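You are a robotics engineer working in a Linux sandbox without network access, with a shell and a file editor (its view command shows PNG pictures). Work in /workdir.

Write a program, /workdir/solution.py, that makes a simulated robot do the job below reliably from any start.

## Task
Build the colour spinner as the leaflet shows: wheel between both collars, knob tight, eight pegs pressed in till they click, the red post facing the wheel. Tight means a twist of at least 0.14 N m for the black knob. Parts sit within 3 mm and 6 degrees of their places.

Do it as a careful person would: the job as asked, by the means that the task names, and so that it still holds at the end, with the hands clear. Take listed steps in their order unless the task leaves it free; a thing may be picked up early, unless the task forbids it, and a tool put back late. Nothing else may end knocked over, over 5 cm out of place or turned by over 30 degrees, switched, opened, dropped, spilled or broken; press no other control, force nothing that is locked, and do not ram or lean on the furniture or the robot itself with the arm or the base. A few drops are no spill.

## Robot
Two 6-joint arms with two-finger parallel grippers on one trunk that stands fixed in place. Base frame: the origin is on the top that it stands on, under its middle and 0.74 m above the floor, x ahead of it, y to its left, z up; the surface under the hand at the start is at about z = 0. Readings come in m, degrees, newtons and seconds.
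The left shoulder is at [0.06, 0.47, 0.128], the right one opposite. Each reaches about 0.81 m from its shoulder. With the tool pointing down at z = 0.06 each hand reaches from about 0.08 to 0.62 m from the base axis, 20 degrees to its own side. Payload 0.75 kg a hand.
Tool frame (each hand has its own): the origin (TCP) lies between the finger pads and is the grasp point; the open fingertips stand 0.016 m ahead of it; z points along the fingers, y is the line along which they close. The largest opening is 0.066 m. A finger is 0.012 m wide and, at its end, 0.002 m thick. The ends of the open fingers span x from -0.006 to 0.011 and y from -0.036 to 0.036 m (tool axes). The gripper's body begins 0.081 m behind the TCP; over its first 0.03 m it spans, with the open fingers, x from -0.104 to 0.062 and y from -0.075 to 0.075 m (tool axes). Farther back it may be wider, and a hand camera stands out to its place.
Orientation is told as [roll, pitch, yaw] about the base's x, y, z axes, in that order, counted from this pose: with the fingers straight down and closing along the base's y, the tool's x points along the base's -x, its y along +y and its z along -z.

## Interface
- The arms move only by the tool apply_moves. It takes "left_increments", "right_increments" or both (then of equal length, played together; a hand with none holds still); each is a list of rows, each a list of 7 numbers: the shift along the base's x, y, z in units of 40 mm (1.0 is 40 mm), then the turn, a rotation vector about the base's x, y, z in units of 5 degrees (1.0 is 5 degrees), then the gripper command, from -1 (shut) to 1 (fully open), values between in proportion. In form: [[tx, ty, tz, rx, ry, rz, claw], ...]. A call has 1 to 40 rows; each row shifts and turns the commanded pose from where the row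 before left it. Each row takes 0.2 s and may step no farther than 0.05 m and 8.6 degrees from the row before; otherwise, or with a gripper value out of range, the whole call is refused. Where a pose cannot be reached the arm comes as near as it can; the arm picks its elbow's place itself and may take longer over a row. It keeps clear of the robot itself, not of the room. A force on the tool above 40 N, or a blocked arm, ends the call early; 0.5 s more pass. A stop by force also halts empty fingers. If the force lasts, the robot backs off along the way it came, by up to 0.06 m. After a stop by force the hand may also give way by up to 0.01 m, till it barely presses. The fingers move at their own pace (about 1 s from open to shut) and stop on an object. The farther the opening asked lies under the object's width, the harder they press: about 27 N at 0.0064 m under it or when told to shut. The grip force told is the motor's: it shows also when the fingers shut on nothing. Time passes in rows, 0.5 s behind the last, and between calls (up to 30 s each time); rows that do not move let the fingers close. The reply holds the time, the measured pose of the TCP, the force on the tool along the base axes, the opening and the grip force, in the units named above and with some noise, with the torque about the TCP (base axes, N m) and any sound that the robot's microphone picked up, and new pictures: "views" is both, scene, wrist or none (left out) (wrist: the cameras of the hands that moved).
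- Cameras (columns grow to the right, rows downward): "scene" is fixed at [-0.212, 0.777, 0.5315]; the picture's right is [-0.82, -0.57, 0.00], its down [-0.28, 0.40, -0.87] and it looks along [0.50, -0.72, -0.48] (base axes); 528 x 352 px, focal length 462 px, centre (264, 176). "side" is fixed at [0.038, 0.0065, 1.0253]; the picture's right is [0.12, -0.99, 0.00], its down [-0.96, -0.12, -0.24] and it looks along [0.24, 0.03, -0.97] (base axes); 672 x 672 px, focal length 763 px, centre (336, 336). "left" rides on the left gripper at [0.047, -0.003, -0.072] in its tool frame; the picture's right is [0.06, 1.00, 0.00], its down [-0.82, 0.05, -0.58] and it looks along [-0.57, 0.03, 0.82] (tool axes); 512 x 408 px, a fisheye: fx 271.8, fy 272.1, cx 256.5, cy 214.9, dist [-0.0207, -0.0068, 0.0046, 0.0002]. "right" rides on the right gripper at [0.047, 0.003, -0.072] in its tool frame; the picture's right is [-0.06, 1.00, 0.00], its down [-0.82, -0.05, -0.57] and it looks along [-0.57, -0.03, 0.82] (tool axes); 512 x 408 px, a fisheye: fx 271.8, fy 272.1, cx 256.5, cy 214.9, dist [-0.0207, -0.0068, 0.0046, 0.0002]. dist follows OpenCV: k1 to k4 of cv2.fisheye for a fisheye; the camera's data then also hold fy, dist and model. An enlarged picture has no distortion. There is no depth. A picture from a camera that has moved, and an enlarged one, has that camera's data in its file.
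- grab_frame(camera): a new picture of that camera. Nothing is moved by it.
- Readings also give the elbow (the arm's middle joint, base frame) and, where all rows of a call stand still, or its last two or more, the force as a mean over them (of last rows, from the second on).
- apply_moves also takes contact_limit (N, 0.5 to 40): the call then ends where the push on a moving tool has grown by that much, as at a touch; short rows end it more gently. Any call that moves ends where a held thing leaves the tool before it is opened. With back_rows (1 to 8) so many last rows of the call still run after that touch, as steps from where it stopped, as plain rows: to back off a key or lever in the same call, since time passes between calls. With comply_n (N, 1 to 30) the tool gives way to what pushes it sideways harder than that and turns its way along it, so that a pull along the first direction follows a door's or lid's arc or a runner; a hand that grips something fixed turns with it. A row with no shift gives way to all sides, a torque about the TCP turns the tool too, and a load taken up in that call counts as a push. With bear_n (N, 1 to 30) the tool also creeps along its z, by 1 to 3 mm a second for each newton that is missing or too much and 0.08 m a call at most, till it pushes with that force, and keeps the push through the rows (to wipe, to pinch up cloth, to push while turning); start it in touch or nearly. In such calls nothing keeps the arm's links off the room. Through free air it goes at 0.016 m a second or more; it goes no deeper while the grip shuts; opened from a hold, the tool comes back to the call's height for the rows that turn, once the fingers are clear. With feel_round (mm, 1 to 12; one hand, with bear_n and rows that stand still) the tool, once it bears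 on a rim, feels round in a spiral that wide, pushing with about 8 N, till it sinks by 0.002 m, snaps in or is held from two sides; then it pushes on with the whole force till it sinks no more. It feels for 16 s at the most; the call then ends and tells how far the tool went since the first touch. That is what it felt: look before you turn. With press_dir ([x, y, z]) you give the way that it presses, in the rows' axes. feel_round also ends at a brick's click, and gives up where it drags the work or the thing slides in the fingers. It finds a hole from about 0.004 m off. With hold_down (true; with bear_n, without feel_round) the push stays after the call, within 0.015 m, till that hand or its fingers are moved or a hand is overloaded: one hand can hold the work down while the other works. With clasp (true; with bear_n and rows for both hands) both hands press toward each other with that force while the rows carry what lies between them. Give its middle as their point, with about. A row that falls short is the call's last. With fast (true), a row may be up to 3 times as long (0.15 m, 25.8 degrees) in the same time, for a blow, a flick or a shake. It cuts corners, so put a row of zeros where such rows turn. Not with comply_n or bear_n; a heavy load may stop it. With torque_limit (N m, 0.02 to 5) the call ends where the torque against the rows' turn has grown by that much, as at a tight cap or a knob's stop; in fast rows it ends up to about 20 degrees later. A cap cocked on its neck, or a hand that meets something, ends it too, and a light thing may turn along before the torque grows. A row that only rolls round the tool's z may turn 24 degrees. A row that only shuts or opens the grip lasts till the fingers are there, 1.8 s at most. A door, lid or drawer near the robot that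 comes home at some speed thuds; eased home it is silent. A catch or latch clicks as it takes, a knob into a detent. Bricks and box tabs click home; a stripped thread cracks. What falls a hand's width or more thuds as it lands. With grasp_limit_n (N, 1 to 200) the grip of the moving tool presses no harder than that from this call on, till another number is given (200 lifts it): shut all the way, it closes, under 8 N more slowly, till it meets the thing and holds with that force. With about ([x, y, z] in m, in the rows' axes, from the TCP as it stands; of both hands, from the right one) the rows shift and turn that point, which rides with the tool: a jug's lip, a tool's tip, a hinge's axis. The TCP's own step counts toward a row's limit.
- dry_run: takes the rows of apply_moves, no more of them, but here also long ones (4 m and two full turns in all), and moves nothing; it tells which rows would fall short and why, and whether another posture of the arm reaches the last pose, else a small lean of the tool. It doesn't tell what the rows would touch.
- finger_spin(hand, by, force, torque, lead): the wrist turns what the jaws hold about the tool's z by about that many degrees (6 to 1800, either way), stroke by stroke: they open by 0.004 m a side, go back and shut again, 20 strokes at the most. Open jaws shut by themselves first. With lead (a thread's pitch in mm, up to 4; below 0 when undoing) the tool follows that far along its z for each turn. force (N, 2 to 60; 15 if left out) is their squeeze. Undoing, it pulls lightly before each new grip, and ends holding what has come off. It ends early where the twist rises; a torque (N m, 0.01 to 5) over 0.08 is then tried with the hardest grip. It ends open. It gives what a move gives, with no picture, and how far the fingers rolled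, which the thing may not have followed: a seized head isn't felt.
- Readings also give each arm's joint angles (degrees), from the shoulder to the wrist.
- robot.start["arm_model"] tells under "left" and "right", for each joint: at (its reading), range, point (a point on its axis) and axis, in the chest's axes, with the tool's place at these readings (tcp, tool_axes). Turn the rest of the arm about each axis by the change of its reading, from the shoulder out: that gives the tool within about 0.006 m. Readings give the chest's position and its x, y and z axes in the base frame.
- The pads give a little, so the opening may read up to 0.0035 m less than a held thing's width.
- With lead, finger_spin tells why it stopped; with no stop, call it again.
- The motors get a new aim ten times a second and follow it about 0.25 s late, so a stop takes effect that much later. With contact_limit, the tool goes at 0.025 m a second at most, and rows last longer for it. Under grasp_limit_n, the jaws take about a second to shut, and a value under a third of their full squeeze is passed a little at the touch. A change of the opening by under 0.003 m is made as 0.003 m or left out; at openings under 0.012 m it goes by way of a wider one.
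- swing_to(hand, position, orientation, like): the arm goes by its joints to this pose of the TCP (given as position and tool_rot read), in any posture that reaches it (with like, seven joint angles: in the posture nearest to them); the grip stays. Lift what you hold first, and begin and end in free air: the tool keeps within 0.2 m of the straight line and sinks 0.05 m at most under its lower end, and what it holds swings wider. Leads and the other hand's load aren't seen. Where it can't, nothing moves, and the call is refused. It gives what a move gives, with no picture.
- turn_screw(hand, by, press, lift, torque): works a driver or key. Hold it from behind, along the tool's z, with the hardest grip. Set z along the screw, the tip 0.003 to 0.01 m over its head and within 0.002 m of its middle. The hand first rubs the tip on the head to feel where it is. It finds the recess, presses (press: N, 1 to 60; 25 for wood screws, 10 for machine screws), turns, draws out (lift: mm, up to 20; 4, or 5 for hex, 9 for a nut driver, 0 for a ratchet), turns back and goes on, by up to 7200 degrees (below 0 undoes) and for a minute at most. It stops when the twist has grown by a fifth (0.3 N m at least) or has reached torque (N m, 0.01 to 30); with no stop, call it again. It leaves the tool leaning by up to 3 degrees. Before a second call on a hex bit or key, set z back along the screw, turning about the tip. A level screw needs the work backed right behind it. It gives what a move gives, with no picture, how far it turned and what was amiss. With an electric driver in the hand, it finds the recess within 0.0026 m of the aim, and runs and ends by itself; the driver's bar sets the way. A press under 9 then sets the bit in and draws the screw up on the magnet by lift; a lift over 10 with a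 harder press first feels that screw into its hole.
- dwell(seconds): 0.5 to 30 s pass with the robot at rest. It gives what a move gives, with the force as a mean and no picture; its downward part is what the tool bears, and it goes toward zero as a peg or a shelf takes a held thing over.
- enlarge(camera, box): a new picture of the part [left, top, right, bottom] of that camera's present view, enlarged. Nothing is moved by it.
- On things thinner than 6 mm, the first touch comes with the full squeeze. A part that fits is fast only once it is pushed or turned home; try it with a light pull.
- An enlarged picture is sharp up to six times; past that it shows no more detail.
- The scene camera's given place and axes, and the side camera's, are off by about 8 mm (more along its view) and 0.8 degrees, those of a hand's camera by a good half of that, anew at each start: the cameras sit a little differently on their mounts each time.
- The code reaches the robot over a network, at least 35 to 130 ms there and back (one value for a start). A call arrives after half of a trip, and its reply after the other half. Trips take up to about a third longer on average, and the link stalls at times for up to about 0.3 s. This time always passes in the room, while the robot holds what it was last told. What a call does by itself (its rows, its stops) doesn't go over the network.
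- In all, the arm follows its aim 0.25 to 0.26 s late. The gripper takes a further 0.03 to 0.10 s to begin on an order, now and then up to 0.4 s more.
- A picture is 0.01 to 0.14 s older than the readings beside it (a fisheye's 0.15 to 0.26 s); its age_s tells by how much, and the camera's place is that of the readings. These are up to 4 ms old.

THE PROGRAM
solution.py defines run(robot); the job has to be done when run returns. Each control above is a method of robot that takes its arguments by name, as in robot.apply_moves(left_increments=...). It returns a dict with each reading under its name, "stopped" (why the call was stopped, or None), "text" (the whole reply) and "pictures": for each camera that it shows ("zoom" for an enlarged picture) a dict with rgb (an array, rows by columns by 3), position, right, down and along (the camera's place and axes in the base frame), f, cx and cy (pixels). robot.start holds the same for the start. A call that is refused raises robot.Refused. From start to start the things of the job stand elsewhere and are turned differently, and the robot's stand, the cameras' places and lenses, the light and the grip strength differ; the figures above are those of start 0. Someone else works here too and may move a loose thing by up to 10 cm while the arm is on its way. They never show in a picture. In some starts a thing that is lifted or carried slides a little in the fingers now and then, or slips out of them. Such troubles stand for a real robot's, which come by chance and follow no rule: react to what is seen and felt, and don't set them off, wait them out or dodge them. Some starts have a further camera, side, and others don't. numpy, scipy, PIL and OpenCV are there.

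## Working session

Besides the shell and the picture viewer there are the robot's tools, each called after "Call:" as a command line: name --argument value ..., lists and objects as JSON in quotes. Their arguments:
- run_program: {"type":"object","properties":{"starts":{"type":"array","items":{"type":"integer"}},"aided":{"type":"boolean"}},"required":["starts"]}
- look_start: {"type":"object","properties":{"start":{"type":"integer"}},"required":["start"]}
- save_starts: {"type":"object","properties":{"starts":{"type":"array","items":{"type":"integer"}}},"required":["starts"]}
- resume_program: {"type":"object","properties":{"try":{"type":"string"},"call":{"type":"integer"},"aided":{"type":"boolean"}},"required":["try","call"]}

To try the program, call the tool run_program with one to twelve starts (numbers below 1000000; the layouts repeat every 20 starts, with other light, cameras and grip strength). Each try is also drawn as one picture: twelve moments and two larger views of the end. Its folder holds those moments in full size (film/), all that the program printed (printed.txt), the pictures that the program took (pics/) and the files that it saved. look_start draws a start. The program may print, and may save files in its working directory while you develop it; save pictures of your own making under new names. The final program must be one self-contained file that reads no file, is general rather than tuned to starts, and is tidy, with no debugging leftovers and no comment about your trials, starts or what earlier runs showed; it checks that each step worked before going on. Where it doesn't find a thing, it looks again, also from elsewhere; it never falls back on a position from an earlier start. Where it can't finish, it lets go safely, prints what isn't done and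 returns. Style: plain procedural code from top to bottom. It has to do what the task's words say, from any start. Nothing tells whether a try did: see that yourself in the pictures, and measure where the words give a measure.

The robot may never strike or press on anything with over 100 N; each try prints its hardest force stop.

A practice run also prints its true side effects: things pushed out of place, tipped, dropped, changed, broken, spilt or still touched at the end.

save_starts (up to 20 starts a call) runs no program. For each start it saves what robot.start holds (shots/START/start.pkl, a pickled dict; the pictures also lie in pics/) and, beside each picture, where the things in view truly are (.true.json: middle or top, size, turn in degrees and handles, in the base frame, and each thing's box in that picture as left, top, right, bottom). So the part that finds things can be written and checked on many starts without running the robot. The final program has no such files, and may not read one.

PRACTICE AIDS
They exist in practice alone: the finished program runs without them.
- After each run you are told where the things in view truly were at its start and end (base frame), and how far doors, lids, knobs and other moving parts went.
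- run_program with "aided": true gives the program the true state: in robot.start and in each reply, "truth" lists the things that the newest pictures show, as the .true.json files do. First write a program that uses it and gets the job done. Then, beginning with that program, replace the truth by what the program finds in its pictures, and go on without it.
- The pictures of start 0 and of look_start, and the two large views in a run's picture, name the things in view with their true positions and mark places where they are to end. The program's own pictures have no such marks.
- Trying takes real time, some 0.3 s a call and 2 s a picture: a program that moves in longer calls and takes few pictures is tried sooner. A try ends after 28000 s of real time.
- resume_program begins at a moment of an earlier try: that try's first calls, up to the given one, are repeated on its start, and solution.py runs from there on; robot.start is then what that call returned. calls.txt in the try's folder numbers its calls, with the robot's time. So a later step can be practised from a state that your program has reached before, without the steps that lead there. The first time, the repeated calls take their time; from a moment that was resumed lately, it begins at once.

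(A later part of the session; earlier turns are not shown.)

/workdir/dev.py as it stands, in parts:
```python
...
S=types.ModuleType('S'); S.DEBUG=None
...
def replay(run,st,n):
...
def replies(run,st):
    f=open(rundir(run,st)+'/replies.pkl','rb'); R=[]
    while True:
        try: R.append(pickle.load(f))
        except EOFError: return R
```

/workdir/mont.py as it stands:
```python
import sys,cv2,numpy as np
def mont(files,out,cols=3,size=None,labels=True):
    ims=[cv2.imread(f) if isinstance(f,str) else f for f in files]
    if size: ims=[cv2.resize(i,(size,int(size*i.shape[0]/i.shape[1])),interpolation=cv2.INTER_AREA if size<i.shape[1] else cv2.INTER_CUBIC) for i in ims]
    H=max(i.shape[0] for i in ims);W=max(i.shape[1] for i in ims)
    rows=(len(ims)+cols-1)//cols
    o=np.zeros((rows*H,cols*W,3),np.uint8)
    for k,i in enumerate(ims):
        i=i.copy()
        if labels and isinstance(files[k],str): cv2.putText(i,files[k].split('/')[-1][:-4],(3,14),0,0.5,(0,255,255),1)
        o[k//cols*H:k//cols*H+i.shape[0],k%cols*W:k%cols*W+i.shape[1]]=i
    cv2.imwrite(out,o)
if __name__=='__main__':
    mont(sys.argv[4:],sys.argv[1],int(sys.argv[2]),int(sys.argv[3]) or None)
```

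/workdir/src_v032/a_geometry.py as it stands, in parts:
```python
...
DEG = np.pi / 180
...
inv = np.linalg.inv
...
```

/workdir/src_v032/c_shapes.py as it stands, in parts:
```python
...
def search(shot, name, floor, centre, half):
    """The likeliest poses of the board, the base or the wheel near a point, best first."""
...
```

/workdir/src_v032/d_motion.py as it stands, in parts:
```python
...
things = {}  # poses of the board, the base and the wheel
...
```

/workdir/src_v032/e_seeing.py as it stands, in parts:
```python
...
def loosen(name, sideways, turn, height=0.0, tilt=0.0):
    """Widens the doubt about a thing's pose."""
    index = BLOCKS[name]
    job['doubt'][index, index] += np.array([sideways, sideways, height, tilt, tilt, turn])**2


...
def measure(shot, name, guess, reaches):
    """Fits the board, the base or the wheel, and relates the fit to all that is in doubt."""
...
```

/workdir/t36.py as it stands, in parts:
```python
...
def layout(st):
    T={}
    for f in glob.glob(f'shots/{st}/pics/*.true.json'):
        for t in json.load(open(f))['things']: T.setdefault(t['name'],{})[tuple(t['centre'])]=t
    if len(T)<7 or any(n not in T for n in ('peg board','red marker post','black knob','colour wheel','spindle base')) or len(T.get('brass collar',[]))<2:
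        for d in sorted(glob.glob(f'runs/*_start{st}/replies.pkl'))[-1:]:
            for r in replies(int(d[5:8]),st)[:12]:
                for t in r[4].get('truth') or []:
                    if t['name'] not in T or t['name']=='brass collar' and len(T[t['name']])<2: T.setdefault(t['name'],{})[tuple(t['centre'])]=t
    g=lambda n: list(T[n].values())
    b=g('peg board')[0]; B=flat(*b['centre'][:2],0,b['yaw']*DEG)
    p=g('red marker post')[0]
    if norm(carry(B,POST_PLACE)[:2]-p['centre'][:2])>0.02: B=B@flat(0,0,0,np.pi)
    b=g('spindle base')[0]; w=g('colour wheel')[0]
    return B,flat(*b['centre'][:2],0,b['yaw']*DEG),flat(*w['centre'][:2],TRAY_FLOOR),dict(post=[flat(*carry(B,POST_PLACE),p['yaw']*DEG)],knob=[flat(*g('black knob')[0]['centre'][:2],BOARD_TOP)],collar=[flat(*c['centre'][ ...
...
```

```bash
cd /workdir && awk '/^CHECK 2 /{p=1} !p' runs/033_start218/log.txt | grep -av "^  move\|spot" | cut -c1-200 | head -70; for r in 026 027 028 029 030 033; do for d in runs/${r}_*; do echo -n "$d: $(awk '/^CHECK 3 /{p=1} !p' $d/log.txt | grep -ac '^lost') "; awk '/^CHECK 2 /{p=1} /^CHECK 3 /{p=0} p' $d/log.txt | grep -a "held wheel" | awk '{printf "%s ",$3}' | cut -c1-60; echo; done; done 2>/dev/null | grep . | cut -c6-100
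```

```text
CHECK 0 call 0
SHOT 1 right
fingers right [ 3.3 -0.3 -3.2] 1.0
see board 0.85 221 [-0.9  1.1  2.6] [-1.1  2.2  1.2] at [ 288.7 -125.9   -0.1] -95.5 err [0. 0. 0. 0. 0. 0.] [ 1.1  0.2 -0.4 -2.1  1.   1.3]
SHOT 2 right
see board 0.89 145 [-2.7 -7.7 -0.4] [-0.4  2.  -0.2] at [ 282.5 -130.3   -0.5] -88.4 err [0. 0. 0. 0. 0. 0.] [ 1.2  0.3 -0.3 -2.7  1.5 -5.8]
SHOT 3 right
see board 0.92 165 [0.9 2.7 0.7] [ 0.7  0.  -0.2] at [ 281.6 -132.5   -0.4] -89.3 err [0. 0. 0. 0. 0. 0.] [ 1.3  0.2 -0.2 -2.7  1.9 -4.9]
SHOT 4 left
fingers left [ 6.3 -1.  -2.1] 0.9479166666666666
see wheel 0.92 265 [ 1.1 -1.7 -1.2] [-0.8  1.2  1.2] at [320.7 408.6   5.9] 13.0 err [-0.6 -0.2  0.1  1.3 -0.3 -0.2] [ 1.3  0.2 -0.2 -2.7  1.9 -4.9]
SHOT 5 left
see wheel 1.00 241 [ 5.8 -3.1 -0.3] [-0.7  2.   0.5] at [334.1 411.5   5.5] 10.1 err [-1.2 -0.7  0.5  2.5 -1.5  2.5] [ 1.3  0.2 -0.2 -2.7  1.9 -4.9]
SHOT 6 left
see wheel 1.00 209 [-0.5  1.7  0.2] [0.5 0.5 0.3] at [335.3 411.4   5.5] 11.7 err [-1.3 -0.8  0.7  2.6 -2.   0.9] [ 1.3  0.2 -0.2 -2.7  1.9 -4.9]
SHOT 7 left
see base 0.93 176 [ 1.7 -0.7  2.6] [ 0.  -0.2  2.3] at [327.9 150.2   0.7] -93.7 err [-1.3 -0.4  0.4  2.7 -2.   0.8] [ 1.3  0.2 -0.2 -2.7  1.9 -4.9]
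SHOT 8 left
see base 0.92 142 [-1.5 -0.6  0.2] [-0.2  0.  -0.1] at [329.  151.    0.7] -93.1 err [-1.2 -0.3  0.4  2.7 -2.1  0.3] [ 1.3  0.2 -0.2 -2.7  1.9 -4.9]
SHOT 9 left
see base 0.88 129 [ 0.3 -0.2  0.1] [-0.  -0.1 -0. ] at [328.8 150.7   0.6] -93.2 err [-1.2 -0.2  0.3  2.7 -2.1  0.3] [ 1.3  0.2 -0.2 -2.7  1.9 -4.9]
CHECK 1 call 11
SHOT 10 right
lost base 0.3492063492063492 66
see base 0.85 155 [3.7 2.1 0.1] [-0.1  0.1 -1. ] at [314.3 151.1   0.6] -90.8 err [-1.2 -0.2  0.3  2.7 -2.1  0.3] [ 1.3  0.2 -0.2 -2.8  1.9 -5. ]
   seated collar [-0.  -0.  -0.2] 0.00 0.00
SHOT 11 right
see board 0.89 237 [0.1 0.  0.2] [-0.  0.  0.] at [ 281.5 -132.5   -0.5] -89.1 err [-1.2 -0.2  0.3  2.7 -2.1  0.3] [ 1.3  0.2 -0.2 -2.8  1.9 -5. ]
PICK collar right lean 40 spin 165 yaw -195 merit 0.73  [0. 0. 1.]
SHOT 12 right
see board 0.63 77 [ 0.1 -0.9  0.7] [-0.   0.2 -0.2] at [ 280.8 -132.1   -0.3] -89.2 err [-1.2 -0.2  0.3  2.7 -2.1  0.3] [ 1.4  0.3 -0.3 -2.8  2.  -4.8]
   refit collar [ 312.7 -153.    13.5] [-0. -0.  1.] 0.86
SHOT 13 right
see board 0.56 59 [-0.1  0.1  0.2] [-0.   0.1  0. ] at [ 280.9 -131.9   -0.3] -89.2 err [-1.2 -0.2  0.3  2.7 -2.1  0.3] [ 1.5  0.3 -0.3 -2.9  2.  -4.8]
   refit collar [ 312.9 -153.1   13.8] [-0. -0.  1.] 0.90
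   pick miss [-0.1 -0.8  0.1]
SHOT 14 right
   held collar 0.89 [-0.1  0.1  0.1] [ 0.2 -0.2  0. ] in tool [ 9.1 -0.1 19.7] world [ 313.6 -152.7   43.8] [-0.3 -0.1]
   putting 0.86
SHOT 15 right
   held collar 0.91 [ 0.2 -0.2 -0.1] [0.1 0.1 0. ] in tool [ 9.3  0.  19.6] world [311.9 166.4 116.4] [0.3 0.2]
see base 0.94 101 [-0.1  0.6 -0.6] [-0.1 -0.1 -0.1] at [314.3 152.1   0.4] -91.0 err [-1.2 -0.2  0.3  2.7 -2.1  0.3] [ 1.5  0.2 -0.3 -2.9  1.9 -4.8]
SHOT 16 right
   held collar 0.88 [-0.1  0.1 -0. ] [-0.1  0.   0. ] in tool [ 9.3 -0.  19.7] world [314.5 165.8  99.7] [0.3 0.2]
see base 0.89 82 [-0.3 -0.1 -0.1] [-0.  -0.   0.1] at [314.2 152.4   0.4] -90.9 err [-1.2 -0.2  0.3  2.7 -2.1  0.3] [ 1.5  0.2 -0.3 -2.9  1.9 -4.8]
   hover miss [-1.3 -0.9  1.4]
SHOT 17 right
   held collar 0.85 [0.2 0.  0.1] [-0.1 -0.   0. ] in tool [ 9.4 -0.1 19.5] world [313.8 166.7  94.3] [ 0.5 -0. ]
see base 0.89 76 [-0.2  0.1  0.2] [-0.  0.  0.] at [314.3 152.6   0.4] -90.8 err [-1.2 -0.2  0.3  2.7 -2.1  0.3] [ 1.5  0.2 -0.3 -2.9  1.9 -4.8]
   hover miss [-1.2  0.2 -4.2]
  BEAR 71.1 [312.  163.7  94.1] part [314.8 168.6  73.3] [-0.9 -2.3 -2.6] the right tool went since the first touch: [-0.0001, -0.0004, -0.0065] | stopped in row 5 (right hand): it sank and bears agai
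  BEAR 81.3 [313.3 167.8  70.1] part [316.6 173.8  49.6] [-0.3  0.9 -0.4] the right tool went since the first touch: [0.0001, -0.0001, -0.0068] | stopped in row 5 (right hand): it sank and bears again
SHOT 18 right
see base 0.80 151 [-5.3  0.8  0.2] [-0.  0. -0.] at [315.  157.3   0.5] -90.9 err [-1.2 -0.2  0.3  2.7 -2.1  0.3] [ 1.5  0.2 -0.2 -2.9  2.  -4.8]
   seated collar [0.2 0.3 0.3] 0.78 0.00
SHOT 19 left
lost base 0.32954545454545453 58
see base 0.95 172 [ 0.2 -0.1  0.2] [-0.1 -0.   2.7] at [331.  157.    0.6] -93.4 err [-1.2 -0.2  0.3  2.7 -2.1  0.3] [ 1.5  0.2 -0.2 -2.9  2.  -4.8]
   seated collar [ 0.1 -0.2  0.2] 0.72 0.67
026_start0: 0 0.87 0.85 0.89 0.89 
026_start101: 0 0.80 0.85 0.81 
026_start102: 0 0.59 0.61 0.90 
026_start103: 0 0.82 0.83 0.83 
026_start104: 0 0.56 0.61 0.64 0.80 0.85 
026_start108: 0 0.55 0.78 0.88 0.89 
026_start110: 0 0.55 0.61 0.58 0.58 0.58 
026_start111: 0 0.82 0.83 0.86 0.85 
026_start116: 0 0.78 0.84 0.84 
026_start13: 0 0.48 0.62 0.60 0.60 
026_start15: 0 0.86 0.79 0.81 0.84 
026_start18: 1 0.53 0.82 0.86 
027_start120: 1 0.77 0.74 0.83 0.87 
027_start121: 1 0.92 0.87 0.82 0.86 
027_start122: 0 0.55 0.66 0.89 0.88 0.88 
027_start125: 0 0.86 0.86 0.87 0.89 
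027_start127: 0 0.84 0.78 
027_start130: 0 
027_start132: 0 0.51 0.80 0.83 
027_start137: 1 0.90 0.96 0.86 0.86 
028_start5: 0 
029_start140: 2 0.84 0.82 0.84 0.90 
029_start141: 0 0.81 0.85 0.86 
029_start142: 0 0.79 0.57 0.60 0.76 
029_start145: 0 0.84 0.84 0.83 0.82 
029_start147: 1 0.89 0.80 0.85 
029_start150: 0 0.83 0.81 0.79 
029_start152: 0 0.48 0.77 0.86 
029_start157: 0 0.79 0.84 0.86 
030_start160: 0 0.74 0.83 0.88 0.89 0.89 
030_start161: 0 0.79 0.84 0.86 
030_start162: 0 0.56 0.59 0.79 0.88 
030_start163: 0 0.90 0.85 0.83 
030_start164: 0 0.57 0.69 0.77 
030_start165: 0 0.87 0.83 0.88 0.91 
030_start166: 0 0.58 0.79 0.83 0.83 
030_start167: 0 0.88 0.79 0.86 
030_start168: 0 0.81 0.65 0.90 
030_start169: 0 0.57 0.62 0.88 0.89 
030_start170: 0 0.49 0.62 0.61 0.62 
030_start171: 0 0.84 0.86 0.89 0.88 0.88 
033_start216: 0 0.79 0.84 0.82 0.83 0.83 
033_start218: 3 0.48 0.24 0.52 0.22 0.53 0.21 0.52 0.22 0.54 0.26 0.50 0.27 
033_start220: 0 0.93 0.86 0.89 0.89 
033_start221: 0 0.83 0.83 0.83 0.82 
```

```bash
cd /workdir && cat > t68.py <<'E'
from dev import *
import re
S.DEBUG=None; S.LOG=lambda *a:0
for d in sorted(glob.glob('runs/02[679]_*')+glob.glob('runs/03[03]_*')):
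    run,st=d[5:8],d.split('start')[1]
    L=open(d+'/log.txt',errors='ignore').read()
    n=int(re.search(r'CHECK 1 call \d+\n(?:.*\n)*?SHOT (\d+) right',L).group(1))
    try: sh=replay(run,st,n)
    except Exception as e: print(d,e); continue
    T={t['name']:t for t in replies(run,st)[0][4].get('truth',[])}
    S.loosen('base',0.0015,0.3*DEG)
    a=S.measure(sh,'base',S.things['base'],(9,5)); b=S.measure(sh,'base',S.things['base'],(20,14,9,5))
    chi=b['shift']@inv(b['doubt'])@b['shift']
    off=lambda k,nm: ((S.things[k][:2,3]-T[nm]['centre'][:2])*1000).round() if nm in T else None
    print(run,st,'narrow %.2f %d wide %.2f %d chi %.1f'%(a['share'],a['hits'],b['share'],b['hits'],chi),(b['shift'][:3]*1000).round(),(b['shift'][3:]/DEG).round(1),'sd',(np.sqrt(np.diag(b['doubt'])[:3])*1000).round(1),'| board',off('board','peg board'),'base',off('base','spindle base'))
E
python3 t68.py | cut -c1-170
```

```text
026 0 narrow 0.90 166 wide 0.90 166 chi 8.1 [ 5. -4.  2.] [-0.   0.1  0.7] sd [3.4 5.2 1.7] | board [-0. -4.] base [2. 2.]
026 101 narrow 0.87 142 wide 0.87 142 chi 5.3 [ 9. -5. -1.] [-0.2 -0.1 -0.1] sd [5.  3.2 1.6] | board [ 1. -3.] base [-6.  0.]
026 102 narrow 0.93 166 wide 0.93 166 chi 2.2 [ 4. -4. -1.] [ 0.2 -0.   0.9] sd [4.7 4.2 1.7] | board [-7.  1.] base [-4. -0.]
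026 103 narrow 0.87 169 wide 0.87 169 chi 3.2 [ 4. -6. -1.] [-0.1 -0.2 -0.6] sd [3.2 5.3 1.6] | board [ 0. -2.] base [8. 1.]
026 104 narrow 0.91 162 wide 0.91 162 chi 5.2 [-7. -2.  1.] [-0.1 -0.   0.2] sd [4.7 3.8 1.6] | board [ 1. -4.] base [6. 1.]
026 108 narrow 0.84 160 wide 0.84 160 chi 5.4 [-9.  3. -2.] [ 0.2 -0.1 -0.6] sd [5.1 3.6 1.6] | board [ 5. -2.] base [-1. -1.]
026 110 narrow 0.95 163 wide 0.95 163 chi 6.4 [  1. -10.  -0.] [-0.1 -0.1  1.2] sd [2.9 4.8 1.6] | board None base [-2.  1.]
026 111 narrow 0.92 168 wide 0.92 168 chi 0.4 [ 0. -1.  0.] [0.  0.  0.6] sd [5.1 3.3 1.6] | board [-0. -0.] base [-1. -1.]
026 116 narrow 0.86 176 wide 0.86 176 chi 3.5 [ 5.  0. -1.] [ 0.  -0.3  0.1] sd [3.2 5.2 1.6] | board [ 3. -3.] base [4. 2.]
026 13 narrow 0.86 166 wide 0.85 165 chi 0.5 [-1. -2.  0.] [ 0.1 -0.1  0.3] sd [3.3 5.1 1.6] | board [-3.  1.] base [-1. -1.]
026 15 narrow 0.89 167 wide 0.89 167 chi 3.1 [ 0. -7. -2.] [-0.1 -0.1 -0. ] sd [3.3 5.2 1.6] | board [-3.  1.] base [6. 0.]
026 18 narrow 0.80 150 wide 0.80 150 chi 11.0 [  0. -13.  -0.] [0.1 0.1 1.7] sd [3.4 5.1 1.7] | board [-8.  1.] base [2. 1.]
027 120 narrow 0.81 157 wide 0.81 157 chi 8.0 [ 5. -4.  3.] [0.1 0.  0.6] sd [3.2 5.1 1.7] | board [-0. -5.] base [2. 1.]
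027 121 narrow 0.93 161 wide 0.93 161 chi 2.4 [ 7. -3. -0.] [ 0.   0.1 -0. ] sd [5.1 3.4 1.6] | board [ 1. -2.] base [-4.  1.]
027 122 narrow 0.89 167 wide 0.89 167 chi 2.4 [ 4. -3. -2.] [ 0.2 -0.   1.3] sd [4.7 4.4 1.7] | board [-7.  0.] base [-4. -0.]
027 125 narrow 0.86 163 wide 0.86 163 chi 2.8 [4. 4. 0.] [-0.1 -0.1  1. ] sd [5.2 3.4 1.7] | board [-3. -3.] base [0. 1.]
027 127 narrow 0.91 174 wide 0.91 174 chi 6.4 [-2. 10.  1.] [ 0.1  0.4 -0.2] sd [3.1 5.  1.6] | board [ 4. -0.] base [-1.  0.]
027 130 narrow 0.95 168 wide 0.95 168 chi 4.4 [ 0. -8. -1.] [-0.  -0.   0.9] sd [2.9 4.9 1.7] | board None base [-1.  1.]
027 132 narrow 0.83 170 wide 0.83 170 chi 3.6 [-3. -3. -1.] [0.2 0.1 1.6] sd [3.3 5.2 1.7] | board [-3.  4.] base [0. 1.]
027 137 narrow 0.92 182 wide 0.92 182 chi 2.4 [ 2. -1. -1.] [ 0.1  0.2 -0.8] sd [3.2 5.2 1.6] | board [-0.  0.] base [-1. -1.]
029 140 narrow 0.80 158 wide 0.80 158 chi 7.9 [ 5. -3.  4.] [0.1 0.1 0.2] sd [3.3 5.2 1.7] | board [-0. -6.] base [2. 1.]
029 141 narrow 0.88 159 wide 0.88 159 chi 2.4 [ 7. -3. -1.] [-0.   0.1 -0.3] sd [5.  3.4 1.6] | board [ 0. -2.] base [-4.  1.]
029 142 narrow 0.97 177 wide 0.97 177 chi 0.6 [ 1. -1. -1.] [0.2 0.  0.5] sd [4.7 4.1 1.7] | board [-5.  0.] base [-5.  0.]
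029 145 narrow 0.88 165 wide 0.88 165 chi 2.0 [4. 2. 0.] [-0.1 -0.   0.5] sd [5.2 3.2 1.6] | board [-3. -2.] base [ 0. -0.]
029 147 narrow 0.78 156 wide 0.78 155 chi 6.1 [-1.  9.  1.] [0.2 0.1 0.7] sd [3.  4.7 1.2] | board [5. 1.] base [-1. -0.]
029 150 narrow 0.95 168 wide 0.95 168 chi 5.9 [ 1. -8. -1.] [-0.1 -0.1  1.1] sd [3.  5.  1.7] | board None base [-1.  1.]
029 152 narrow 0.87 157 wide 0.87 157 chi 2.3 [ 2. -1. -1.] [-0.1 -0.   0.5] sd [3.2 5.1 1.7] | board [-3.  1.] base [1. 3.]
029 157 narrow 0.96 180 wide 0.96 180 chi 1.5 [ 1. -3. -0.] [-0.   0.2  0.2] sd [3.2 5.2 1.6] | board [ 1. -0.] base [-2. -0.]
030 160 narrow 0.86 161 wide 0.86 161 chi 7.5 [ 6. -3.  3.] [-0.   0.2  0.1] sd [3.4 5.1 1.7] | board [-0. -5.] base [2. 1.]
030 161 narrow 0.84 148 wide 0.84 148 chi 4.7 [ 9. -5. -1.] [-0.   0.2 -0.3] sd [5.  3.2 1.6] | board [ 1. -4.] base [-5.  0.]
030 162 narrow 0.92 164 wide 0.92 164 chi 1.2 [ 2. -1. -1.] [0.2 0.  0.5] sd [4.8 4.  1.7] | board [-5.  0.] base [-4.  0.]
030 163 narrow 0.91 172 wide 0.91 172 chi 3.2 [ 4. -2. -1.] [ 0.1 -0.1 -0.5] sd [3.2 5.3 1.7] | board [ 1. -3.] base [8. 1.]
030 164 narrow 0.88 165 wide 0.88 165 chi 4.9 [-6. -2.  2.] [ 0.  -0.1  0.1] sd [4.8 3.8 1.6] | board [ 1. -4.] base [5. 1.]
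030 165 narrow 0.86 157 wide 0.86 157 chi 2.1 [4. 3. 0.] [-0.  -0.1  0.4] sd [5.2 3.2 1.6] | board [-3. -3.] base [ 0. -1.]
030 166 narrow 0.88 157 wide 0.88 157 chi 2.7 [-6. -3. -1.] [-0.   0.1 -0.6] sd [5.  3.2 1.5] | board [ 5. -3.] base [ 0. -2.]
030 167 narrow 0.87 170 wide 0.87 170 chi 5.4 [-0.  9.  2.] [ 0.1  0.2 -0.4] sd [3.  5.  1.6] | board [ 4. -1.] base [-1. -1.]
030 168 narrow 0.90 165 wide 0.90 166 chi 4.8 [-9.  4. -2.] [ 0.1 -0.1 -0.8] sd [5.1 3.6 1.6] | board [ 5. -1.] base [-0.  1.]
030 169 narrow 0.91 174 wide 0.91 174 chi 5.9 [ 8.  5. -1.] [ 0.2 -0.1 -0.2] sd [5.3 3.3 1.7] | board [-4. -3.] base [6. 2.]
030 170 narrow 0.97 165 wide 0.97 165 chi 5.3 [ 1. -9. -0.] [-0.  -0.1  1. ] sd [3.  4.9 1.6] | board None base [-2.  1.]
030 171 narrow 0.96 183 wide 0.96 183 chi 1.2 [-1. -1. -1.] [-0.1  0.2  0.8] sd [5.1 3.2 1.7] | board [-1. -0.] base [-1. -1.]
033 216 narrow 0.91 160 wide 0.91 160 chi 3.7 [ 5.  2. -1.] [-0.1 -0.1 -0.9] sd [3.2 5.1 1.5] | board [ 3. -3.] base [4. 3.]
033 218 narrow 0.35 66 wide 0.84 154 chi 13.5 [  0. -14.   0.] [0.1 0.1 2. ] sd [3.4 5.2 1.7] | board [-8.  0.] base [3. 1.]
033 220 narrow 0.83 161 wide 0.83 161 chi 8.8 [ 6. -4.  4.] [0.  0.  0.1] sd [3.2 5.1 1.7] | board [-0. -6.] base [2. 1.]
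033 221 narrow 0.83 157 wide 0.83 157 chi 6.4 [ 8. -7. -1.] [-0.2  0.1 -0.3] sd [5.  3.2 1.6] | board [ 1. -5.] base [-4.  1.]
```

```bash
cd /workdir && ls | head -100 | tr '\n' ' ' && wc -l src/*.py && cat src/e_seeing.py | head -330
```

```text
__pycache__ build.sh dev.py devhead.py drop.py ds.py e1.py e10.py e11.py e12.py e13.py e14.py e15.py e16.py e2.py e3.py e4.py e5.py e6.py e7.py e8.py e9.py ed.py explib.py fake.py final.sh fit0.py good_v032.py kin.py layouts.pkl lint.py mont.py off.py pegstat.py pics plot.py runs shots show.py sm.sh solution.py src src_v023 src_v024 src_v027 src_v029 src_v032 start0 t1.py t10.py t11.py t12.py t13.py t14.py t15.py t16.py t17.py t18.py t19.py t2.py t20.py t21.py t22.py t23.py t24.py t25.py t26.py t27.py t28.py t29.py t3.py t30.py t31.py t32.py t33.py t34.py t35.py t36.py t37.py t37.txt t38.py t39.py t4.py t40.py t41.py t42.py t43.py t44.py t45.py t46.py t47.py t48.py t49.py t5.py t50.py t51.py t52.py t53.py t54.py t55.py   129 src/a_geometry.py
  160 src/b_edges.py
  146 src/c_shapes.py
  170 src/d_motion.py
  133 src/e_seeing.py
  205 src/f_parts.py
  622 src/g_hands.py
  349 src/h_steps.py
 1914 total


# ---------------------------------------------------------------- seeing

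def calibrate_fingers(side, shot):
    """Finds the camera's place on the hand from the fingers in its picture."""
    arm = arms[side]
    seen = inv(shot['told']) @ arm['reading']
    outline = finger_outline(arm['opening'])
    fits = [fit_outline(shot, lambda eye: outline, seen, np.diag([0.005] * 3 + [0.008] * 3)**2,
                        (20, 14, 9, 5, 3, 2), -UP, (x, y, 0, 0, 0, 0))
            for x in (-0.008, -0.003, 0.003, 0.008) for y in (-0.006, 0, 0.006)]
    shift, _, share, _ = max(fits, key=lambda fit: fit[3])
    shot.pop('marks', 0)  #DEV
    LOG('fingers', side, shift[:3] * 1000, share)  #DEV
    if share > 0.78:
        arm['mount'] = inv(seen @ twist(shift))


def camera(shot):
    """Where the camera was when it took this picture."""
    return true_pose(shot['side'], shot['reading']) @ arms[shot['side']]['mount']


def cover(shot, points, margin=3):
    """Marks the polygon with these corners, given in the camera's frame, as hidden."""
    mask = cv2.fillPoly(np.zeros(shot['free'].shape, np.uint8), [np.int32(project(shot, points))], 1)
    shot['free'] = shot['free'] & (cv2.dilate(mask, np.ones((2 * margin + 1,) * 2)) == 0)


def cover_body(shot, points):
    """Marks what a convex body with these points, given in the base frame, hides."""
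    seen = carry(inv(camera(shot)), points)
    cover(shot, seen[cv2.convexHull(np.float32(project(shot, seen)), returnPoints=False)[:, 0]], 2)


def look(side, *legs, opening=None):
    """Moves, lets the arm come to rest and returns its camera's picture."""
    arm = arms[side]
    reply = move(side, *legs, opening=opening, rest=3, views='wrist')
    shot = prepared(reply['pictures'][side])
    KEEP(side, shot)  #DEV
    if arm['mount'] is None:
        calibrate_fingers(side, shot)
        if arm['mount'] is None:
            return None
    shot.update(side=side, reading=arm['reading'])
    for patch in finger_patches(arm['opening']):
        cover(shot, carry(inv(arm['mount']), patch))
    if 'lens' not in arm:
        arm['lens'] = {key: shot[key] for key in ('f', 'fy', 'cx', 'cy', 'dist', 'free')}
    return shot


def visible(shot, points):
    """Which of these points, given in the base frame, the picture shows."""
    return in_view(shot, project(shot, carry(inv(camera(shot)), np.atleast_2d(points))))


def loosen(name, sideways, turn, height=0.0, tilt=0.0):
    """Widens the doubt about a thing's pose."""
    index = BLOCKS[name]
    job['doubt'][index, index] += np.array([sideways, sideways, height, tilt, tilt, turn])**2


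def forget(name):
    """Starts afresh with a thing's pose. A wheel that has been lifted may lie askew."""
    job['doubt'][BLOCKS[name], :] = job['doubt'][:, BLOCKS[name]] = 0
    askew = name == 'wheel' and job['done'] > 0 and not job['mounted']
    loosen(name, 0.01, 4 * DEG, *((0.008, 3 * DEG) if askew else (0.001, 0.15 * DEG)))


def measure(shot, name, guess, reaches):
    """Fits the board, the base or the wheel, and relates the fit to all that is in doubt."""
    side, arm, shape = shot['side'], arms[shot['side']], BIG[name]
    seen = inv(camera(shot)) @ guess
    slopes = np.zeros((6, len(job['doubt'])))
    slopes[:, BLOCKS[name]] = np.eye(6)
    for column, step in zip(BLOCKS[side], 1e-4 * np.eye(12)):
        shifted = true_pose(side, shot['reading'], arm['error'] + step) @ arm['mount']
        slopes[:, column] = untwist(inv(shifted @ seen) @ guess) / 1e-4
    doubt = slopes @ job['doubt'] @ slopes.T + np.diag([0.0003] * 3 + [0.1 * DEG] * 3)**2
    start = fit_outline(shot, shape['outline'], seen, doubt, reaches, shape['tint'])[0]
    shift, left, share, hits = fit_outline(shot, shape['details'], seen, doubt, (4, 3, 2, 2), None, start)
    return dict(guess=guess, shift=shift, doubt=doubt, left=left, slopes=slopes, share=share, hits=hits)


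def adopt(name, fit):
    """Lets a fit correct the thing's pose and the arm's calibration."""
    gain = job['doubt'] @ fit['slopes'].T @ inv(fit['doubt'])
    change = gain @ fit['shift']
    job['doubt'] -= gain @ (fit['doubt'] - fit['left']) @ gain.T
    things[name] = fit['guess']
    for key in things:
        things[key] = things[key] @ twist(change[BLOCKS[key]])
    for side, arm in arms.items():
        arm['error'] = arm['error'] + change[BLOCKS[side]]
    LOG('see', name, '%.2f' % fit['share'], fit['hits'], fit['shift'][:3] * 1000, fit['shift'][3:] / DEG, 'at', things[name][:3, 3] * 1000, '%.1f' % (heading(things[name][:, 0]) / DEG), 'err', *[arm['error'][:6] / DEG for arm in arms.values()])  #DEV


def socket_darkness(shot, frame):
    """How much darker the picture is at the base's socket than around it."""
    spots = np.vstack([circle(SOCKET, 0.003, 8)[0], circle(SOCKET, 0.016, 8)[0]])
    pixels = project(shot, carry(inv(camera(shot)) @ frame, spots))
    brightness = sample(shot['tints'], pixels[None])[0, :, 2]
    return (np.median(brightness[8:]) - np.median(brightness[:8])) * in_view(shot, pixels[:8]).all()


def track(shot, name):
    """Looks for a thing where it was last seen."""
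    fit = measure(shot, name, things[name], (9, 5))
    good = fit['share'] > 0.55 and fit['hits'] > 30
    if good:
        adopt(name, fit)
    else:  #DEV
        LOG('lost', name, fit['share'], fit['hits'])  #DEV
    return good


def discover(shot, name, floor, centre, half):
    """Looks for a thing anywhere near a point."""
    before = job['doubt'].copy()
    forget(name)
    fits = [measure(shot, name, guess, (20, 14, 9, 5)) for guess in search(shot, name, floor, centre, half)]
    if name == 'base':
        fits = [fit for fit in fits if socket_darkness(shot, fit['guess'] @ twist(fit['shift'])) > 0.4]
    fits = [fit for fit in fits if fit['share'] > 0.75 and fit['hits'] > 100]
    if fits:
        adopt(name, max(fits, key=lambda fit: fit['hits']))
    else:
        job['doubt'] = before
        LOG('not found', name)  #DEV
    return bool(fits)
```

```bash
cd /workdir && cat src/f_parts.py
```

```text
# ---------------------------------------------------------------- the small parts

SHAFT = np.vstack([block(0.0138, 0.0126, -0.01, 0.072), block(0.0126, 0.0138, -0.01, 0.072)])
POINTER = np.array([[x, y, z] for z in (0.0645, 0.072)
                    for x, y in ((0, -0.007), (0, 0.007), (0.022, -0.007), (0.022, 0.007), (0.042, 0))])
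FINGERTIPS = (0.004, 0, 0.0135)
LEAFLET = 0.46  # the leaflet, with its pictures of the parts, stands farther ahead than this

# bodies: convex pieces; rings: round edges, as height and radius; middle: its height on the axis;
# tipped: rotation vectors, in degrees, of the ways in which it can lie;
# colour: the range of its tints; tint: how it stands out; area: as seen from above;
# grip, pad: the height on its axis and the point of the tool that meet in a grasp; lean: the best one.
PARTS = {
    'collar': dict(bodies=[lathe((0, 0.012), (0.012, 0.012))], rings=[(0.012, 0.0054), (0.012, 0.012)],
                   middle=0.008, tipped=[(0, 90, 0)],
                   colour=[(-3, -3, 3), (-1.1, -0.62, 7)], tint=np.array([-0.6, -0.6, 0]), area=3.6e-4,
                   width=0.024, grip=0.0085, pad=FINGERTIPS, lean=20),
    'knob': dict(bodies=[lathe((0, 0.009), (0.013, 0.009)),
                         lathe((0.0125, 0.016), (0.025, 0.016), (0.027, 0.008), sides=10)], rings=[],
                 middle=0.018, tipped=[(0, 62, 0), (0, 92, 0), (0, 180, 0)],
                 colour=[(-0.35, -0.2, 0), (0.2, 0.2, 4.1)], tint=-UP, area=8e-4,
                 width=0.031, grip=0.019, pad=(0, 0, 0.002), lean=0),
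    'peg': dict(bodies=[PEG_BODY, lathe((0, 0.0033), (-0.0062, 0.0033), (-0.008, 0.0021))], rings=[],
                middle=0.008, tipped=[(0, 90, 0), (0, 0, 0), (0, 180, 0)],
                colour=[(-0.3, -0.16, 4.1), (0.2, 0.2, 7)], tint=UP, area=2.4e-4,
                width=0.013, grip=0.0073, pad=FINGERTIPS, lean=25),
    'post': dict(bodies=[SHAFT, POINTER], rings=[],
                 middle=0.038, tipped=[(90, 0, 0), (-90, 0, 0), (0, -90, 0), (0, 0, 0)],
                 colour=[(-3, 0.55, 0), (0.2, 4, 7)], tint=np.array([0, 0.8, 0]), area=13e-4,
                 width=0.014, grip=0.047, pad=FINGERTIPS, lean=20),
    'wheel': dict(bodies=[WHEEL_DISC, lathe((DISC, HUB_RADIUS), (HUB_TOP, HUB_RADIUS))],
                  width=0.032, grip=DISC + 0.021, pad=(0.002, 0, 0), lean=0),
}


def surface(kind, frame):
    """Points on a part at this pose."""
    return carry(frame, np.vstack(PARTS[kind]['bodies']))


def middle(kind, frame):
    return carry(frame, PARTS[kind]['middle'] * UP)


def shown_bodies(kind, sunk):
    """A part's convex pieces, less the foot or the pin if that is sunk in a hole."""
    floor = 0 if sunk else -1
    return [np.maximum(body, [-1, -1, floor]) for body in PARTS[kind]['bodies'] if body[:, 2].max() > floor]


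def part_outline(kind, sunk=False):
    """The function that gives a part's outline as seen from an eye."""
    if kind == 'wheel':
        return wheel_details
    bodies = shown_bodies(kind, sunk)
    rings = [circle(height * UP, radius, 16) for height, radius in PARTS[kind]['rings']]
    return lambda eye: joined([silhouettes(bodies, eye, 48)] + rings)


def top_of(name):
    return things[name][2, 3] + BIG[name]['face']


def outside(name, points):
    """How far these points lie outside the board, the base or the wheel, as seen from above."""
    local = carry(inv(things[name]), points)[..., :2]
    if name == 'wheel':
        return norm(local, axis=-1) - WHEEL_RADIUS
    return (abs(local) - np.array(BOARD_SIZE if name == 'board' else BASE_SIZE) / 2).max(-1)


def relief(points, margin=0.0):
    """The height of the table, the board, the base or the wheel under these points."""
    return np.max([top_of(name) * (outside(name, points) < margin) for name in things], axis=0)


def support(point):
    """Which of the big things lies under a point, if any."""
    return next((name for name in things if abs(top_of(name) - relief(point)) < 1e-6), None)


def fit_part(shot, kind, guess, doubt, rise=0.0007):
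    """Fits a standing or lying part within about `doubt` of a pose. Returns its pose and how well it fits."""
    seen = inv(camera(shot)) @ guess
    reach = 1.5 * doubt * shot['f'] / norm(seen[:3, 3])
    turn = {'knob': 15 * DEG, 'post': 5 * DEG}.get(kind, 0.001) if upright(guess) else 12 * DEG
    askew, tilt = kind == 'post' and guess[2, 2] < 0.99, 0.5 * DEG
    if askew:
        rise, tilt = (rise, 3 * DEG) if upright(guess) else (doubt, 1500 * DEG * doubt)
    spread = covariance([doubt, doubt, rise, tilt, tilt, turn], inv(guess))
    outline = part_outline(kind, upright(guess))
    start = fit_outline(shot, outline, seen, spread, [size for size in (20, 14, 9) if size < reach] + [5],
                        PARTS[kind]['tint'])[0]
    shift, _, share, hits = fit_outline(shot, outline, seen, spread, (3, 2, 2), None, start)
    found = guess @ twist(shift) if askew else flat(0, 0, 0, guess[2, :3] @ shift[3:]) @ guess
    found[:3, 3] = carry(guess, shift[:3])
    return found, share * (hits > 20)


def coloured(shot, kind, frame, scale=0.7):
    """The share of a part's outline, drawn in or else widened, that shows the part's colour."""
    seen = inv(camera(shot)) @ frame
    bodies = shown_bodies(kind, upright(frame))
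    rims = [silhouette(body, inv(seen)[:3, 3], 24)[0] for body in (bodies if scale < 1 else [np.vstack(bodies)])]
    pixels = project(shot, carry(seen, np.vstack([rim.mean(0) + scale * (rim - rim.mean(0)) for rim in rims])))
    matching = cv2.inRange(sample(shot['tints'], pixels[None]), *PARTS[kind]['colour'])[0] > 0
    shown = in_view(shot, pixels)
    return (matching & shown).sum() / max(shown.sum(), 0.4 * len(shown))


def blobs(shot, kind, centre, half, thorough):
    """The lines of sight to all patches near a point that have this part's colour and size.

    A thorough search also combs larger patches, as a part may touch a sector of its own colour.
    """
    pixels, points = top_view(shot, centre[2], centre, half, 0.001)
    mask = cv2.inRange(sample(shot['tints'], pixels), *PARTS[kind]['colour']) * in_view(shot, pixels)
    count, labels, stats, _ = cv2.connectedComponentsWithStats(cv2.morphologyEx(mask, cv2.MORPH_OPEN, np.ones((3, 3))))
    sizes = stats[:, cv2.CC_STAT_AREA] * 1e-6 / PARTS[kind]['area']
    found = [points[labels == k].mean(0) for k in range(1, count) if 0.25 < sizes[k] < 3.5]
    for k in range(1, count):
        if thorough and 1.6 < sizes[k] < 0.004 / PARTS[kind]['area']:
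            found += list(points[::12, ::12][labels[::12, ::12] == k])
    return [unit(point - camera(shot)[:3, 3]) for point in found]


def at_rest(kind, turn):
    """The pose of a part that is turned like this and lies with its middle over the origin."""
    frame = pose(turn=turn) @ flat(0, 0, -PARTS[kind]['middle'])
    return raised(frame, -surface(kind, frame)[:, 2].min())


def resting(shot, kind, ray, tipped, yaws):
    """The poses of a part that is tipped like this and rests with its middle on a line of sight."""
    eye, rest, frames = camera(shot)[:3, 3], at_rest(kind, np.array(tipped) * DEG), []
    for floor in [0, *map(top_of, things)]:
        place = eye + ray * (floor + middle(kind, rest)[2] - eye[2]) / ray[2]
        if relief(place, -0.004) - 0.001 < floor < relief(place, 0.004) + 0.001:
            frames += [flat(*place[:2], floor, yaw * DEG) @ rest for yaw in yaws]
    return frames


def open_holes():
    return [k for k in range(8) if k not in job['pegs']]


def sockets(kind):
    """The poses that a loose peg or the post can have upright in a hole."""
    if kind == 'post':
        return [things[name] @ flat(*place, k * 90 * DEG)
                for name, place in (('board', POST_PLACE), ('base', SOCKET)) for k in range(4)]
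    places = [carry(things['board'], place) for place in PEG_PLACES]
    if job['mounted']:
        places += [carry(things['wheel'], hole(k) + 0.002 * UP) for k in open_holes()]
    return [flat(*place) for place in places if kind == 'peg']


def post_leans(shot):
    """The likeliest poses of a post that leans in the board's socket, which is a loose fit."""
    tilts = np.arange(-18, 19, 4.5) * DEG
    guesses = [frame @ pose((0.003 * y, -0.003 * x, 0), (x, y, 0))
               for frame in sockets('post')[:4] for x in tilts for y in tilts if np.hypot(x, y) > 8 * DEG]
    return sorted(guesses, key=lambda guess: -coloured(shot, 'post', guess))[:4]


def scored(shot, kind, guesses, doubt):
    """The poses and scores of the fits that start from these poses and show the part's colour."""
    fits = []
    for frame, share in (fit_part(shot, kind, guess, doubt) for guess in guesses if visible(shot, middle(kind, guess))):
        points = surface(kind, frame)
        hidden = 1 - visible(shot, points).mean()
        buried = not upright(frame) and (relief(points, -0.003) - points[:, 2]).max() > 0.005
        score = share - 0.3 * hidden - 0.03 * (not upright(frame)) - 0.2 * buried - (0.1 + hidden) * leaning(frame)
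        if score > 0.6 and hidden < (0.7 if kind == 'post' else 0.35) and (
                coloured(shot, kind, frame) > (0.6 if kind == 'post' else 0.15)):
            fits.append((frame, score - 0.6 * coloured(shot, kind, frame, 1.3)))
    return fits


def spot(shot, kind, centre, half=0.17, thorough=False):
    """The poses of the parts of a kind that a picture shows near a point; if thorough, of fallen ones too."""
    eye, apart = camera(shot)[:3, 3], 0.03 if kind == 'post' else 0.8 * PARTS[kind]['width']

    def beside(frame, ray):
        return norm(np.cross(middle(kind, frame) - eye, ray)) < apart

    guesses = sockets(kind) + (post_leans(shot) if kind == 'post' else [])
    fits = scored(shot, kind, [guess for guess in guesses if abs(guess[:3, 3] - centre)[:2].max() < half], 0.004)
    for ray in blobs(shot, kind, centre, half, thorough):
        yaws = {'collar': [0], 'knob': [0, 18]}.get(kind, [])
        fits += scored(shot, kind, resting(shot, kind, ray, (0, 0, 0), yaws), 0.005)
        settled = kind != 'knob' and any(score > 0.9 and beside(frame, ray) for frame, score in fits)
        if thorough and not settled:
            for tipped in PARTS[kind]['tipped']:
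                yaws = np.arange(0, 360, 22.5) if kind == 'post' or tipped[1] % 180 else [0, 18]
                fits += scored(shot, kind, resting(shot, kind, ray, tipped, yaws), 0.007)
    found = []
    for frame, score in sorted(fits, key=lambda fit: -fit[1]):
        if score > 0.5 and frame[0, 3] < LEAFLET and not any(
                beside(better, unit(middle(kind, frame) - eye)) for better in found):
            found.append(frame)
            LOG('   spot', kind, middle(kind, frame) * 1000, frame[:3, 2], '%.0f %.2f col %.2f' % (heading(frame[:, 0]) / DEG, score, coloured(shot, kind, frame)))  #DEV
    return found
```

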